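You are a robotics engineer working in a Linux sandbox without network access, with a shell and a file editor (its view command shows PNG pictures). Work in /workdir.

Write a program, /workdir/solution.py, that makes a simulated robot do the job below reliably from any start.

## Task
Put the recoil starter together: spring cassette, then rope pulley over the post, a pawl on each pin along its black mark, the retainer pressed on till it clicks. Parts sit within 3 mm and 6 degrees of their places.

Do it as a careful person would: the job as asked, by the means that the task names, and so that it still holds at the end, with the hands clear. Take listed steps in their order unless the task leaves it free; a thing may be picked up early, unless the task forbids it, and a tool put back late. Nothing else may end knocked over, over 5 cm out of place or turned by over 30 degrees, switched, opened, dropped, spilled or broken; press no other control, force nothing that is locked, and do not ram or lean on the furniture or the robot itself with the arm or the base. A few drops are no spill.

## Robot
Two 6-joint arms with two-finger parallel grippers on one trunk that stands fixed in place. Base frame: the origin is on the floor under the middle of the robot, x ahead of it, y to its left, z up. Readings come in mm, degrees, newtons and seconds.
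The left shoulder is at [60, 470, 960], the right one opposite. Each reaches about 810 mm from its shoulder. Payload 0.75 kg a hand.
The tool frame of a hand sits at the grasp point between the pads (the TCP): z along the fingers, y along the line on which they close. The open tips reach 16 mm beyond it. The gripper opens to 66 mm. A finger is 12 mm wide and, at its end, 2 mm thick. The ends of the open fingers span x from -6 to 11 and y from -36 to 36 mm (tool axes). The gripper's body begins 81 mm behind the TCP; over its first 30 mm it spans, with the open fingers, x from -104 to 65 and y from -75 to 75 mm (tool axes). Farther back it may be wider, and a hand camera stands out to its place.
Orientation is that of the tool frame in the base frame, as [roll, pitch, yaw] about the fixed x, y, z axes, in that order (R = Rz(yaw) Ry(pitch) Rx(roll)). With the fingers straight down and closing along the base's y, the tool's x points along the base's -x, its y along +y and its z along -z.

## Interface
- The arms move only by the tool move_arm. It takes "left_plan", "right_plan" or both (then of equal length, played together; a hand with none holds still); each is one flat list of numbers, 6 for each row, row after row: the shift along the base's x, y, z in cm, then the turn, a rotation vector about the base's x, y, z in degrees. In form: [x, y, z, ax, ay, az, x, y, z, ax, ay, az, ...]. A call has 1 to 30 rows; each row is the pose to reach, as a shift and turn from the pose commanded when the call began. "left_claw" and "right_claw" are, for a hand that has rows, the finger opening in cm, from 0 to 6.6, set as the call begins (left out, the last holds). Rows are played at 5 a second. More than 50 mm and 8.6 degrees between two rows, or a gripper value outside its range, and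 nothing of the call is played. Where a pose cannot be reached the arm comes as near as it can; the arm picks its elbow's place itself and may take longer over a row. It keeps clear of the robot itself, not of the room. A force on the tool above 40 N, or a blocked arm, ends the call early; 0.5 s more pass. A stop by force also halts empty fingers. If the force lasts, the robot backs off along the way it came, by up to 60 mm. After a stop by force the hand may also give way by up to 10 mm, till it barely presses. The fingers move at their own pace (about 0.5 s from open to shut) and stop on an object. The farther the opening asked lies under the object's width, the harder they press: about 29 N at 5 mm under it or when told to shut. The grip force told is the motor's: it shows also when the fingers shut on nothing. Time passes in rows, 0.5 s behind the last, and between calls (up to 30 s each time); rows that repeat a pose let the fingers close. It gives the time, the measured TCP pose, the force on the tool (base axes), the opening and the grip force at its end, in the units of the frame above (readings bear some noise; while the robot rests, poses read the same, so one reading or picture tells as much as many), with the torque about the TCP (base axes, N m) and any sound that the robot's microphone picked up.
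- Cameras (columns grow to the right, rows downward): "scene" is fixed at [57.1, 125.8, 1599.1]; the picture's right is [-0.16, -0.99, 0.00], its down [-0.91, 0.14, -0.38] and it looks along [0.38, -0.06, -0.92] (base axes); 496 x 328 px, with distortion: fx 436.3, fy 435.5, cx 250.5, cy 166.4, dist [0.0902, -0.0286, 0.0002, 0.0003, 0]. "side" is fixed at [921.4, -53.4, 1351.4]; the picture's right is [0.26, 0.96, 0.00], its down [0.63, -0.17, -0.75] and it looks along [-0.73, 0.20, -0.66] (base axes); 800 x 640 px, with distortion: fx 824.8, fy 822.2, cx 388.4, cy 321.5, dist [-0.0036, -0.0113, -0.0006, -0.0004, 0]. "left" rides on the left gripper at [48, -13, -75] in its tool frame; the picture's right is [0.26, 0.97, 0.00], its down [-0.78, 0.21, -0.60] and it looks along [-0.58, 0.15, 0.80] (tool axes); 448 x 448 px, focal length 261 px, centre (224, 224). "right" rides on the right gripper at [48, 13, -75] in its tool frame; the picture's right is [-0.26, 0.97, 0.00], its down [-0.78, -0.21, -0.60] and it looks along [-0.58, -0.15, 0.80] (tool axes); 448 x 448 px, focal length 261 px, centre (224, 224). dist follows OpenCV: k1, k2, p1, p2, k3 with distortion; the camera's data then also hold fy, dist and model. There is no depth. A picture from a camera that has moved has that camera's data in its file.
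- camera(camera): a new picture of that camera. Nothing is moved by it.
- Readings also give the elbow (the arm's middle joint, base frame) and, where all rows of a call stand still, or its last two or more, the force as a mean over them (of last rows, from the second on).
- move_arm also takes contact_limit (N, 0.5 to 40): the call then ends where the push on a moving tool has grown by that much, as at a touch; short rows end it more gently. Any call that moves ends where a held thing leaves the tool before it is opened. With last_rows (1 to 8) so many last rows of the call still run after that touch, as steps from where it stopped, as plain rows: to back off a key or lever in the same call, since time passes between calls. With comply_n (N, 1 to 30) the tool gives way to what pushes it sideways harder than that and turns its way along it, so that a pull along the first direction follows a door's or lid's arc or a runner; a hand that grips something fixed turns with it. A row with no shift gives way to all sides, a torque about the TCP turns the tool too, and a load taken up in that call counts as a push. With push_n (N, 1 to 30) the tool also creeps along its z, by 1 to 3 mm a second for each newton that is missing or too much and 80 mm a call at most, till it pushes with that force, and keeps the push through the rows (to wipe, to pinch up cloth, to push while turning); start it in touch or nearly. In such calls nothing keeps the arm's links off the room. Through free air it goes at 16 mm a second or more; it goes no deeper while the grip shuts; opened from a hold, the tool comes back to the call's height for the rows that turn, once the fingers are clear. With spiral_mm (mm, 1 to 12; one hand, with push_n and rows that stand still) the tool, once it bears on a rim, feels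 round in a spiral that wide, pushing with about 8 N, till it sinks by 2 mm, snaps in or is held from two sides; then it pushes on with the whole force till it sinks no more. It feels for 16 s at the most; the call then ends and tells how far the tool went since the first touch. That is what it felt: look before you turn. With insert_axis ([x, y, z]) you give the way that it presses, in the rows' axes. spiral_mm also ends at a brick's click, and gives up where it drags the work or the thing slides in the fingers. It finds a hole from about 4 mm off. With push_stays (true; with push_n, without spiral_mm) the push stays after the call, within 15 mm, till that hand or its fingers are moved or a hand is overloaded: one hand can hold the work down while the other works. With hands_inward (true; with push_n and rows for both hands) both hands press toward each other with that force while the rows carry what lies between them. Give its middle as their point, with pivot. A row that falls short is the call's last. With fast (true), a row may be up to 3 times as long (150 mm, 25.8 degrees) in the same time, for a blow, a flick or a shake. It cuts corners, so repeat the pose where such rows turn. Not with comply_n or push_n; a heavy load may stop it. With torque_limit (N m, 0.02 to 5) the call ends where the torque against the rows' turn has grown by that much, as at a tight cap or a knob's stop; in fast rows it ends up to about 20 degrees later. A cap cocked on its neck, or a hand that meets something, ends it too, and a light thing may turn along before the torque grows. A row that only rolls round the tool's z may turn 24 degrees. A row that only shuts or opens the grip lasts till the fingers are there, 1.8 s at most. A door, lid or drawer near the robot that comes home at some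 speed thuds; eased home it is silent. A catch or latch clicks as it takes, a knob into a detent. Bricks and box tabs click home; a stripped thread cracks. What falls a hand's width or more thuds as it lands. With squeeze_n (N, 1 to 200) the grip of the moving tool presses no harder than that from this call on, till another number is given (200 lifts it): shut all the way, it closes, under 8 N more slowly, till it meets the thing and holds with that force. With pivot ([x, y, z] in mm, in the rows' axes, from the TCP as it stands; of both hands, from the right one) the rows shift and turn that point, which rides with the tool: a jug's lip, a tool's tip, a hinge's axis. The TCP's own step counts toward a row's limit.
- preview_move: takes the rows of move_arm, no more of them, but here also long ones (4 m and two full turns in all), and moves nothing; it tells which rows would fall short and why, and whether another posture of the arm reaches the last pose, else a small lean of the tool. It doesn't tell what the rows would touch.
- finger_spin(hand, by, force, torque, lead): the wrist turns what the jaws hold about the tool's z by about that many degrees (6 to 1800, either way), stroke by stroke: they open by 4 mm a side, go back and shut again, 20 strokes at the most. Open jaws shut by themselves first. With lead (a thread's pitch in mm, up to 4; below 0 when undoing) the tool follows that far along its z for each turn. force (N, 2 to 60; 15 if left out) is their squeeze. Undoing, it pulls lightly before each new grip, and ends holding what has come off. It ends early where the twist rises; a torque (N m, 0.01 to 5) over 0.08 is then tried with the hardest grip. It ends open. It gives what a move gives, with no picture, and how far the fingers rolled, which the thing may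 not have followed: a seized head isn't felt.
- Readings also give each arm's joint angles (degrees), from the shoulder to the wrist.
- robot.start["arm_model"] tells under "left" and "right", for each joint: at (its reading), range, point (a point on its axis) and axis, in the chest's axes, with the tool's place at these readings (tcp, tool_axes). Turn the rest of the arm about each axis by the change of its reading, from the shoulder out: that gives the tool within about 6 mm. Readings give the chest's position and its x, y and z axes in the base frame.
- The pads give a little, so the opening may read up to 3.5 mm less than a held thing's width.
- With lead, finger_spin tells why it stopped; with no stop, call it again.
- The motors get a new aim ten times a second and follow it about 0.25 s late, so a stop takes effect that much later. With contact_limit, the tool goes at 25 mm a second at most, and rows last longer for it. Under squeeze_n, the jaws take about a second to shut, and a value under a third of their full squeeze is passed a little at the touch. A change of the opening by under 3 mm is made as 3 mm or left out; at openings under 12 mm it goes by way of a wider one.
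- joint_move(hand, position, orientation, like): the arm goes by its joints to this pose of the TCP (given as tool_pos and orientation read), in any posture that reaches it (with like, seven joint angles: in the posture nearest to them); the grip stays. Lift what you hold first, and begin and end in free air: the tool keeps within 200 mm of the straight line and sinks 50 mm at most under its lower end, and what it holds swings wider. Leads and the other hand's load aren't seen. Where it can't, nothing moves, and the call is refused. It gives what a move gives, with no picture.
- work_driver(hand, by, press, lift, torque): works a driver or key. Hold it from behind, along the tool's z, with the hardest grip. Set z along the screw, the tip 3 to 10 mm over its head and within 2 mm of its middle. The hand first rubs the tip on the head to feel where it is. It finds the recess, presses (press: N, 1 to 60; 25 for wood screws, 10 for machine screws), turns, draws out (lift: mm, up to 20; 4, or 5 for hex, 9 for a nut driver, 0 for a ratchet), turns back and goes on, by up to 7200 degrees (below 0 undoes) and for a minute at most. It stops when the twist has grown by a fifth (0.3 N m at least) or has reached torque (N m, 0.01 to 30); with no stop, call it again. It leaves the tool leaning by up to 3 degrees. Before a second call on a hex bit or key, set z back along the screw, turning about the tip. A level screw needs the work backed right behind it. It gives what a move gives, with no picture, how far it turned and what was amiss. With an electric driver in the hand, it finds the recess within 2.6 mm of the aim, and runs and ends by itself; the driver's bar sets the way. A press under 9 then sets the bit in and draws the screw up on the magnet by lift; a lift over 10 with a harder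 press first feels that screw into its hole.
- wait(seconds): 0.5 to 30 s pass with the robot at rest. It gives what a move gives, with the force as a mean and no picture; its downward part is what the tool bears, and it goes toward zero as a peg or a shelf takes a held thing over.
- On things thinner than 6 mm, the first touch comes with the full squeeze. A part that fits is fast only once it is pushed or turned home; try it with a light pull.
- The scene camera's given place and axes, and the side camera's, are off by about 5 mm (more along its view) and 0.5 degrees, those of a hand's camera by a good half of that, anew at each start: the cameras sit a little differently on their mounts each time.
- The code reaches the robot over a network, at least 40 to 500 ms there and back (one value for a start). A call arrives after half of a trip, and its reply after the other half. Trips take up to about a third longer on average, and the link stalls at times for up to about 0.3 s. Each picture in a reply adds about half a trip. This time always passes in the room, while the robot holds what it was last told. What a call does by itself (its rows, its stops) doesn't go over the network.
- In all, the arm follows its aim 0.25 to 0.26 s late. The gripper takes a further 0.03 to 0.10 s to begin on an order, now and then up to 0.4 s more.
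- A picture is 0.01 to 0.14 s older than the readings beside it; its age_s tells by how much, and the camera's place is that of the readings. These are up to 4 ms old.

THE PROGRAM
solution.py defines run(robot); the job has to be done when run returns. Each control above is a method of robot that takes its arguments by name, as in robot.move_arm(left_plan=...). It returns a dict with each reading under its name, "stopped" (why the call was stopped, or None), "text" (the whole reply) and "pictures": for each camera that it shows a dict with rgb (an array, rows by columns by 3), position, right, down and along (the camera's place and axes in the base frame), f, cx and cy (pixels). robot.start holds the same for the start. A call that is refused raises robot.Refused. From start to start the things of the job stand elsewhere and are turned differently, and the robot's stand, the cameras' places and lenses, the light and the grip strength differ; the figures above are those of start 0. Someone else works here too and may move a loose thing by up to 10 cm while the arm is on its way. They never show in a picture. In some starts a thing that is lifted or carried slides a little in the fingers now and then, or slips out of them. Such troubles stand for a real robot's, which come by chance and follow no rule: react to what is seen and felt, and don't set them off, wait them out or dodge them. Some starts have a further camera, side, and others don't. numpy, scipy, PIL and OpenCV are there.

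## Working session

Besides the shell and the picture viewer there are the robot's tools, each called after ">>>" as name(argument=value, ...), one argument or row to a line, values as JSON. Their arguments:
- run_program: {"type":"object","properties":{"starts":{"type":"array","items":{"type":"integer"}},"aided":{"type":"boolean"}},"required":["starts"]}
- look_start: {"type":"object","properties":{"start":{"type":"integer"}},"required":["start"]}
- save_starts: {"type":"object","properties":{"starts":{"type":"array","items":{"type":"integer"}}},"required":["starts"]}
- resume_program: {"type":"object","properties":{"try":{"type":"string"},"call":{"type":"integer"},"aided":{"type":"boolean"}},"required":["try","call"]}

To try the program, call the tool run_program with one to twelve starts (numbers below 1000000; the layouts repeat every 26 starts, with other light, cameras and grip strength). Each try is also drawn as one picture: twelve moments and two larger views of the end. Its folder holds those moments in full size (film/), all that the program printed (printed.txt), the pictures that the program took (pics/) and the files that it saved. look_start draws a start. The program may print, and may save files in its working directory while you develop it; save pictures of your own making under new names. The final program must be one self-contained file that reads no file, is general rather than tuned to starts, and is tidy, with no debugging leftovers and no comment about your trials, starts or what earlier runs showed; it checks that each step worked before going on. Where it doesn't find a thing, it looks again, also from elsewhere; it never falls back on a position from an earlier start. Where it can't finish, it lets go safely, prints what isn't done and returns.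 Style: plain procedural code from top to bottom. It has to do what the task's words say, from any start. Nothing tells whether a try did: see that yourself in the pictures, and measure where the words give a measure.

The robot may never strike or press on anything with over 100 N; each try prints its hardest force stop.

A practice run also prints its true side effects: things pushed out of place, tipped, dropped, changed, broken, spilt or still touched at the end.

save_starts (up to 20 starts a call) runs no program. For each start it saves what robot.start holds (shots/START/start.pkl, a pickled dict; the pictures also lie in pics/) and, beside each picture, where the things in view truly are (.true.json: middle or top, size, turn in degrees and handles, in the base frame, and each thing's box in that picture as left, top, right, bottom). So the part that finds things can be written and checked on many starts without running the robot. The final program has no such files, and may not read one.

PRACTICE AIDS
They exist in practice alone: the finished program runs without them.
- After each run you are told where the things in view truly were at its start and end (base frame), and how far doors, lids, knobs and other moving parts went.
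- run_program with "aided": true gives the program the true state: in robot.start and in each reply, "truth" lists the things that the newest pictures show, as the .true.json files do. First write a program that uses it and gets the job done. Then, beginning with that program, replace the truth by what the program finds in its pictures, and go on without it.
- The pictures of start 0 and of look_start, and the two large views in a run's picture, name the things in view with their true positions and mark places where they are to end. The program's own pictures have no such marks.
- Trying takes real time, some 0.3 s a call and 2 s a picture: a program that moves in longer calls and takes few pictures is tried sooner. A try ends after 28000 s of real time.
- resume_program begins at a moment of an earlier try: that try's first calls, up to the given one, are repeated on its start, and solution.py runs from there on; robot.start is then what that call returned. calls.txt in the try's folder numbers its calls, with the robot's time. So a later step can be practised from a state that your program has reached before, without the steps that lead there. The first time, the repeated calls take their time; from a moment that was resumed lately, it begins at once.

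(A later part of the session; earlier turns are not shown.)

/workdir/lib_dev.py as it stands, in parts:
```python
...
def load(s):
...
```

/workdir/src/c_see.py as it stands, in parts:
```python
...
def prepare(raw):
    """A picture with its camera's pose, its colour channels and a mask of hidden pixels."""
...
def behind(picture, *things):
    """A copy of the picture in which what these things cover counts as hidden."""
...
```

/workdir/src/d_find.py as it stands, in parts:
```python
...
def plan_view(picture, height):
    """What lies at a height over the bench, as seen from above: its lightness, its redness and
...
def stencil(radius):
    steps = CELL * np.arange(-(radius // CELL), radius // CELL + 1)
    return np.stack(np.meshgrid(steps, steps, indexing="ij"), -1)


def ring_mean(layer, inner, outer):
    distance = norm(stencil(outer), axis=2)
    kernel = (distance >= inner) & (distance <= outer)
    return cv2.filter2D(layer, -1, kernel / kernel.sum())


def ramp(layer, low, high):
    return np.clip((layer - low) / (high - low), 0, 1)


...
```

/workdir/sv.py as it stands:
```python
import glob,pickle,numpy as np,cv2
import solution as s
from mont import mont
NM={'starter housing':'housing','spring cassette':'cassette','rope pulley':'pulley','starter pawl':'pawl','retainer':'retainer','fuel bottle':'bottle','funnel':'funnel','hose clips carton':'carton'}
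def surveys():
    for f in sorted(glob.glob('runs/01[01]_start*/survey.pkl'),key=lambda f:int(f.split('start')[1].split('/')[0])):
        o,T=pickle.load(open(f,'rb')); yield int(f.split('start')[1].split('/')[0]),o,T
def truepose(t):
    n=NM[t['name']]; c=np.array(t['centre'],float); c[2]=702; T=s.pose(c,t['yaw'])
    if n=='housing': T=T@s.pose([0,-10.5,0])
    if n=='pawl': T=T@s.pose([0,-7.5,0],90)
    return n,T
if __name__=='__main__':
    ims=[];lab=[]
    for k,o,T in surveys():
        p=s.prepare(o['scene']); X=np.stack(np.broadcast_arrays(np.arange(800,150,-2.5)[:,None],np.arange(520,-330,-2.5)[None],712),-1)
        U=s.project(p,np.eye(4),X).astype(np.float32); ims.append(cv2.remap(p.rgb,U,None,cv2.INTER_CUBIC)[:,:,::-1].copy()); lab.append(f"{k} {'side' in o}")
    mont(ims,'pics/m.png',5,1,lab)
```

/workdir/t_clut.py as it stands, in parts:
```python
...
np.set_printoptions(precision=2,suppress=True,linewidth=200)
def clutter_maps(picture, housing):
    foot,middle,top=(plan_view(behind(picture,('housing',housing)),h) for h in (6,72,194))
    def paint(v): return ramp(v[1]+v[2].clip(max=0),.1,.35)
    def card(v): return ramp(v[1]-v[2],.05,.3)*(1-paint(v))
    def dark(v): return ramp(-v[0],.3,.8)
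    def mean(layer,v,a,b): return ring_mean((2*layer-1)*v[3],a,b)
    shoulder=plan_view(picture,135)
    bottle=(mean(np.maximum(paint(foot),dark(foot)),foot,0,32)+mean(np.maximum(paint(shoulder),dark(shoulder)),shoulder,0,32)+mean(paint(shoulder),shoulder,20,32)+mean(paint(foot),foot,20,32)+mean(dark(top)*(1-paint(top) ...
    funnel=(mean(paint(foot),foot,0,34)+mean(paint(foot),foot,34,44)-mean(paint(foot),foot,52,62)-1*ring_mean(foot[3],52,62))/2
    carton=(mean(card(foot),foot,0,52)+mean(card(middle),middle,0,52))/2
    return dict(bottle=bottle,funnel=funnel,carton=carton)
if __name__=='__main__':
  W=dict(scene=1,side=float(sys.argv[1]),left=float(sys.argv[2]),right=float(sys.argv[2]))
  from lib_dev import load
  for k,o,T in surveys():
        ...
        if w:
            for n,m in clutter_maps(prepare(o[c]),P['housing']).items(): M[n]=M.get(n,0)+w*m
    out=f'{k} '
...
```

```bash
cd /workdir && python - <<'EOF'
s=open('t_clut.py').read()
a=s.index('def clutter_maps'); b=s.index("if __name__")
s=s[:a]+'''def clutter_maps(picture, housing):
    picture=behind(picture,('housing',housing))
    views={h:plan_view(picture,h) for h in (6,72,135,194)}
    disc=(norm(stencil(30),axis=2)<=30).astype(np.uint8)
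    def paint(v): return ramp(v[1]+v[2].clip(max=0),.1,.35)
    def solid(v): return cv2.morphologyEx(paint(v),cv2.MORPH_CLOSE,disc)
    def card(v): return ramp(v[1]-v[2],.0,.25)*(1-paint(v))
    def dark(v): return ramp(-v[0],.1,.5)*(1-paint(v))
    def mean(f,h,a,b): v=views[h]; return ring_mean((2*f(v)-1)*v[3],a,b)
    bottle=(mean(solid,6,0,34)+mean(solid,72,0,34)+mean(solid,135,0,34)+mean(dark,194,0,16))/4
    funnel=(mean(paint,6,0,34)+mean(paint,6,34,44))/2-2*ring_mean(solid(views[6]),52,62)
    carton=(mean(card,6,0,52)+mean(card,72,0,52))/2
    return dict(bottle=bottle,funnel=funnel,carton=carton)
'''+s[b:]
s=s.replace("prepare(o[c])","prepare(o[c] if c in('scene','side') else load(k%26)[0]['pictures'][c])")
open('t_clut.py','w').write(s)
EOF
python t_clut.py 0 0 > a.txt; python t_clut.py 0 0.5 > b.txt; paste a.txt b.txt | sed 's/bottle/b/g;s/funnel/f/g;s/carton/c/g;s/  */ /g'
```

```text
26 | b 0.84/ 3 0.34/133 | f 0.87/ 6 0.17/161 | c 0.91/ 13 0.57/500 	26 | b 1.16/ 6 0.44/125 | f 1.16/ 12 0.00/111 | c 0.66/ 26 0.56/502 
27 | b 0.42/ 16 0.13/145 | f 0.25/ 12 0.12/139 | c 0.38/ 29 0.16/485 	27 | b 0.60/ 10 0.07/120 | f 0.00/269 0.00/369 | c 0.61/ 25 0.19/ 76 
28 | b 0.89/ 5 0.46/147 | f 0.73/ 9 0.32/161 | c 0.91/ 15 0.50/489 	28 | b 0.79/ 7 0.30/141 | f 0.91/ 5 0.00/303 | c 1.34/ 15 0.47/ 85 
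29 | b 0.89/ 7 0.16/287 | f 0.78/ 4 0.43/163 | c 0.92/ 12 0.02/485 	29 | b 0.86/ 9 0.07/323 | f 0.04/ 4 0.02/224 | c 1.15/ 7 0.00/102 
30 | b 0.86/ 10 0.19/135 | f 0.80/ 13 0.49/198 | c 0.85/ 17 0.00/421 	30 | b 0.89/ 16 0.12/ 87 | f 0.29/ 17 0.00/611 | c 1.00/ 17 0.00/816 
31 | b 0.87/ 2 0.10/124 | f 0.74/ 7 0.20/144 | c 0.93/ 12 0.32/504 	31 | b 0.89/ 2 0.09/266 | f 0.63/ 8 0.01/200 | c 1.36/ 11 0.61/ 95 
32 | b 0.89/ 2 0.12/124 | f 0.77/ 12 0.54/189 | c 0.92/ 21 0.00/249 	32 | b 0.89/ 6 0.10/283 | f 0.04/ 10 0.00/713 | c 1.30/ 16 0.00/848 
33 | b 0.83/ 3 0.46/141 | f 0.89/ 10 0.22/177 | c 0.61/ -1 0.10/ -1 	33 | b 1.15/ 5 0.22/117 | f 0.48/ 11 0.00/213 | c 0.79/ -1 0.33/ -1 
34 | b 0.72/ 10 0.02/142 | f 0.18/149 0.04/ 6 | c 0.54/522 0.19/ 16 	34 | b 1.08/ 8 0.06/106 | f 0.39/ 11 0.06/197 | c 0.60/522 0.36/395 
35 | b 0.84/ 18 0.42/132 | f 0.57/ 19 0.21/173 | c 0.18/ 10 0.00/231 	35 | b 0.91/ 18 0.31/128 | f 0.80/ 24 0.00/210 | c 0.36/ 25 0.14/349 
36 | b 0.60/ 15 0.29/141 | f 0.79/ 11 0.26/178 | c 0.91/ 17 0.00/650 	36 | b 0.36/ 3 0.12/259 | f 0.30/ 11 0.00/339 | c 1.32/ 21 0.00/296 
37 | b 0.79/ 10 0.22/ 97 | f 0.76/ 6 0.55/182 | c 0.94/ 4 0.19/497 	37 | b 0.98/ 13 0.38/ 99 | f 0.83/ 6 0.46/182 | c 1.26/ 4 0.19/497 
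38 | b 0.92/ 13 0.25/133 | f 0.87/ 14 0.28/171 | c 0.89/ 16 0.09/ 97 	38 | b 0.90/ 11 0.12/130 | f 0.93/ 10 0.00/518 | c 1.16/ 15 0.34/283 
39 | b 0.86/ 7 0.40/140 | f 0.83/ 9 0.09/181 | c 0.22/ 18 0.00/272 	39 | b 1.12/ 11 0.43/142 | f 0.77/ 3 0.00/261 | c 0.38/278 0.28/320 
40 | b 0.88/ 6 0.19/112 | f 0.61/ 7 0.00/304 | c 0.93/ 15 0.26/508 	40 | b 1.28/ 7 0.19/107 | f 0.55/ 11 0.00/345 | c 0.49/ 19 0.23/510 
41 | b 0.88/ 12 0.56/248 | f 0.81/ 7 0.41/164 | c 0.92/ 11 0.06/485 	41 | b 0.94/ 13 0.36/241 | f 0.00/232 0.00/331 | c 1.32/ 13 0.00/105 
42 | b 0.89/ 1 0.44/153 | f 0.89/ 7 0.24/185 | c 0.51/ 23 0.34/491 	42 | b 1.22/ 1 0.32/135 | f 1.20/ 11 0.01/244 | c 0.45/262 0.27/300 
43 | b 0.91/ 2 0.37/137 | f 0.89/ 9 0.30/190 | c 0.11/490 0.00/177 	43 | b 1.11/ 0 0.28/240 | f 0.74/ 12 0.00/226 | c 0.35/345 0.09/493 
44 | b 0.90/ 8 0.30/110 | f 0.67/ 10 0.00/264 | c 0.94/ 16 0.03/ 84 	44 | b 1.31/ 4 0.24/118 | f 0.53/ 8 0.00/425 | c 0.46/ 16 0.00/220 
45 | b 0.77/ 6 0.37/120 | f 0.77/ 9 0.10/141 | c 0.94/ 12 0.00/252 	45 | b 1.14/ 8 0.26/112 | f 0.82/ 15 0.00/761 | c 0.63/ 13 0.00/760 
46 | b 0.91/ 12 0.08/307 | f 0.72/ 17 0.36/157 | c 0.93/ 23 0.20/498 	46 | b 1.30/ 12 0.01/303 | f 0.88/ 18 0.00/242 | c 0.74/ 12 0.20/498 
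47 | b 0.87/ 3 0.43/138 | f 0.90/ 6 0.33/195 | c 0.09/ 24 0.00/200 	47 | b 0.64/ 4 0.22/137 | f 0.62/ 8 0.00/839 | c 0.43/ 22 0.32/368 
48 | b 0.91/ 2 0.46/154 | f 0.90/ 8 0.25/187 | c 0.85/ 17 0.37/528 	48 | b 0.99/ 4 0.34/151 | f 0.53/ 9 0.00/108 | c 0.43/ 24 0.40/302 
```

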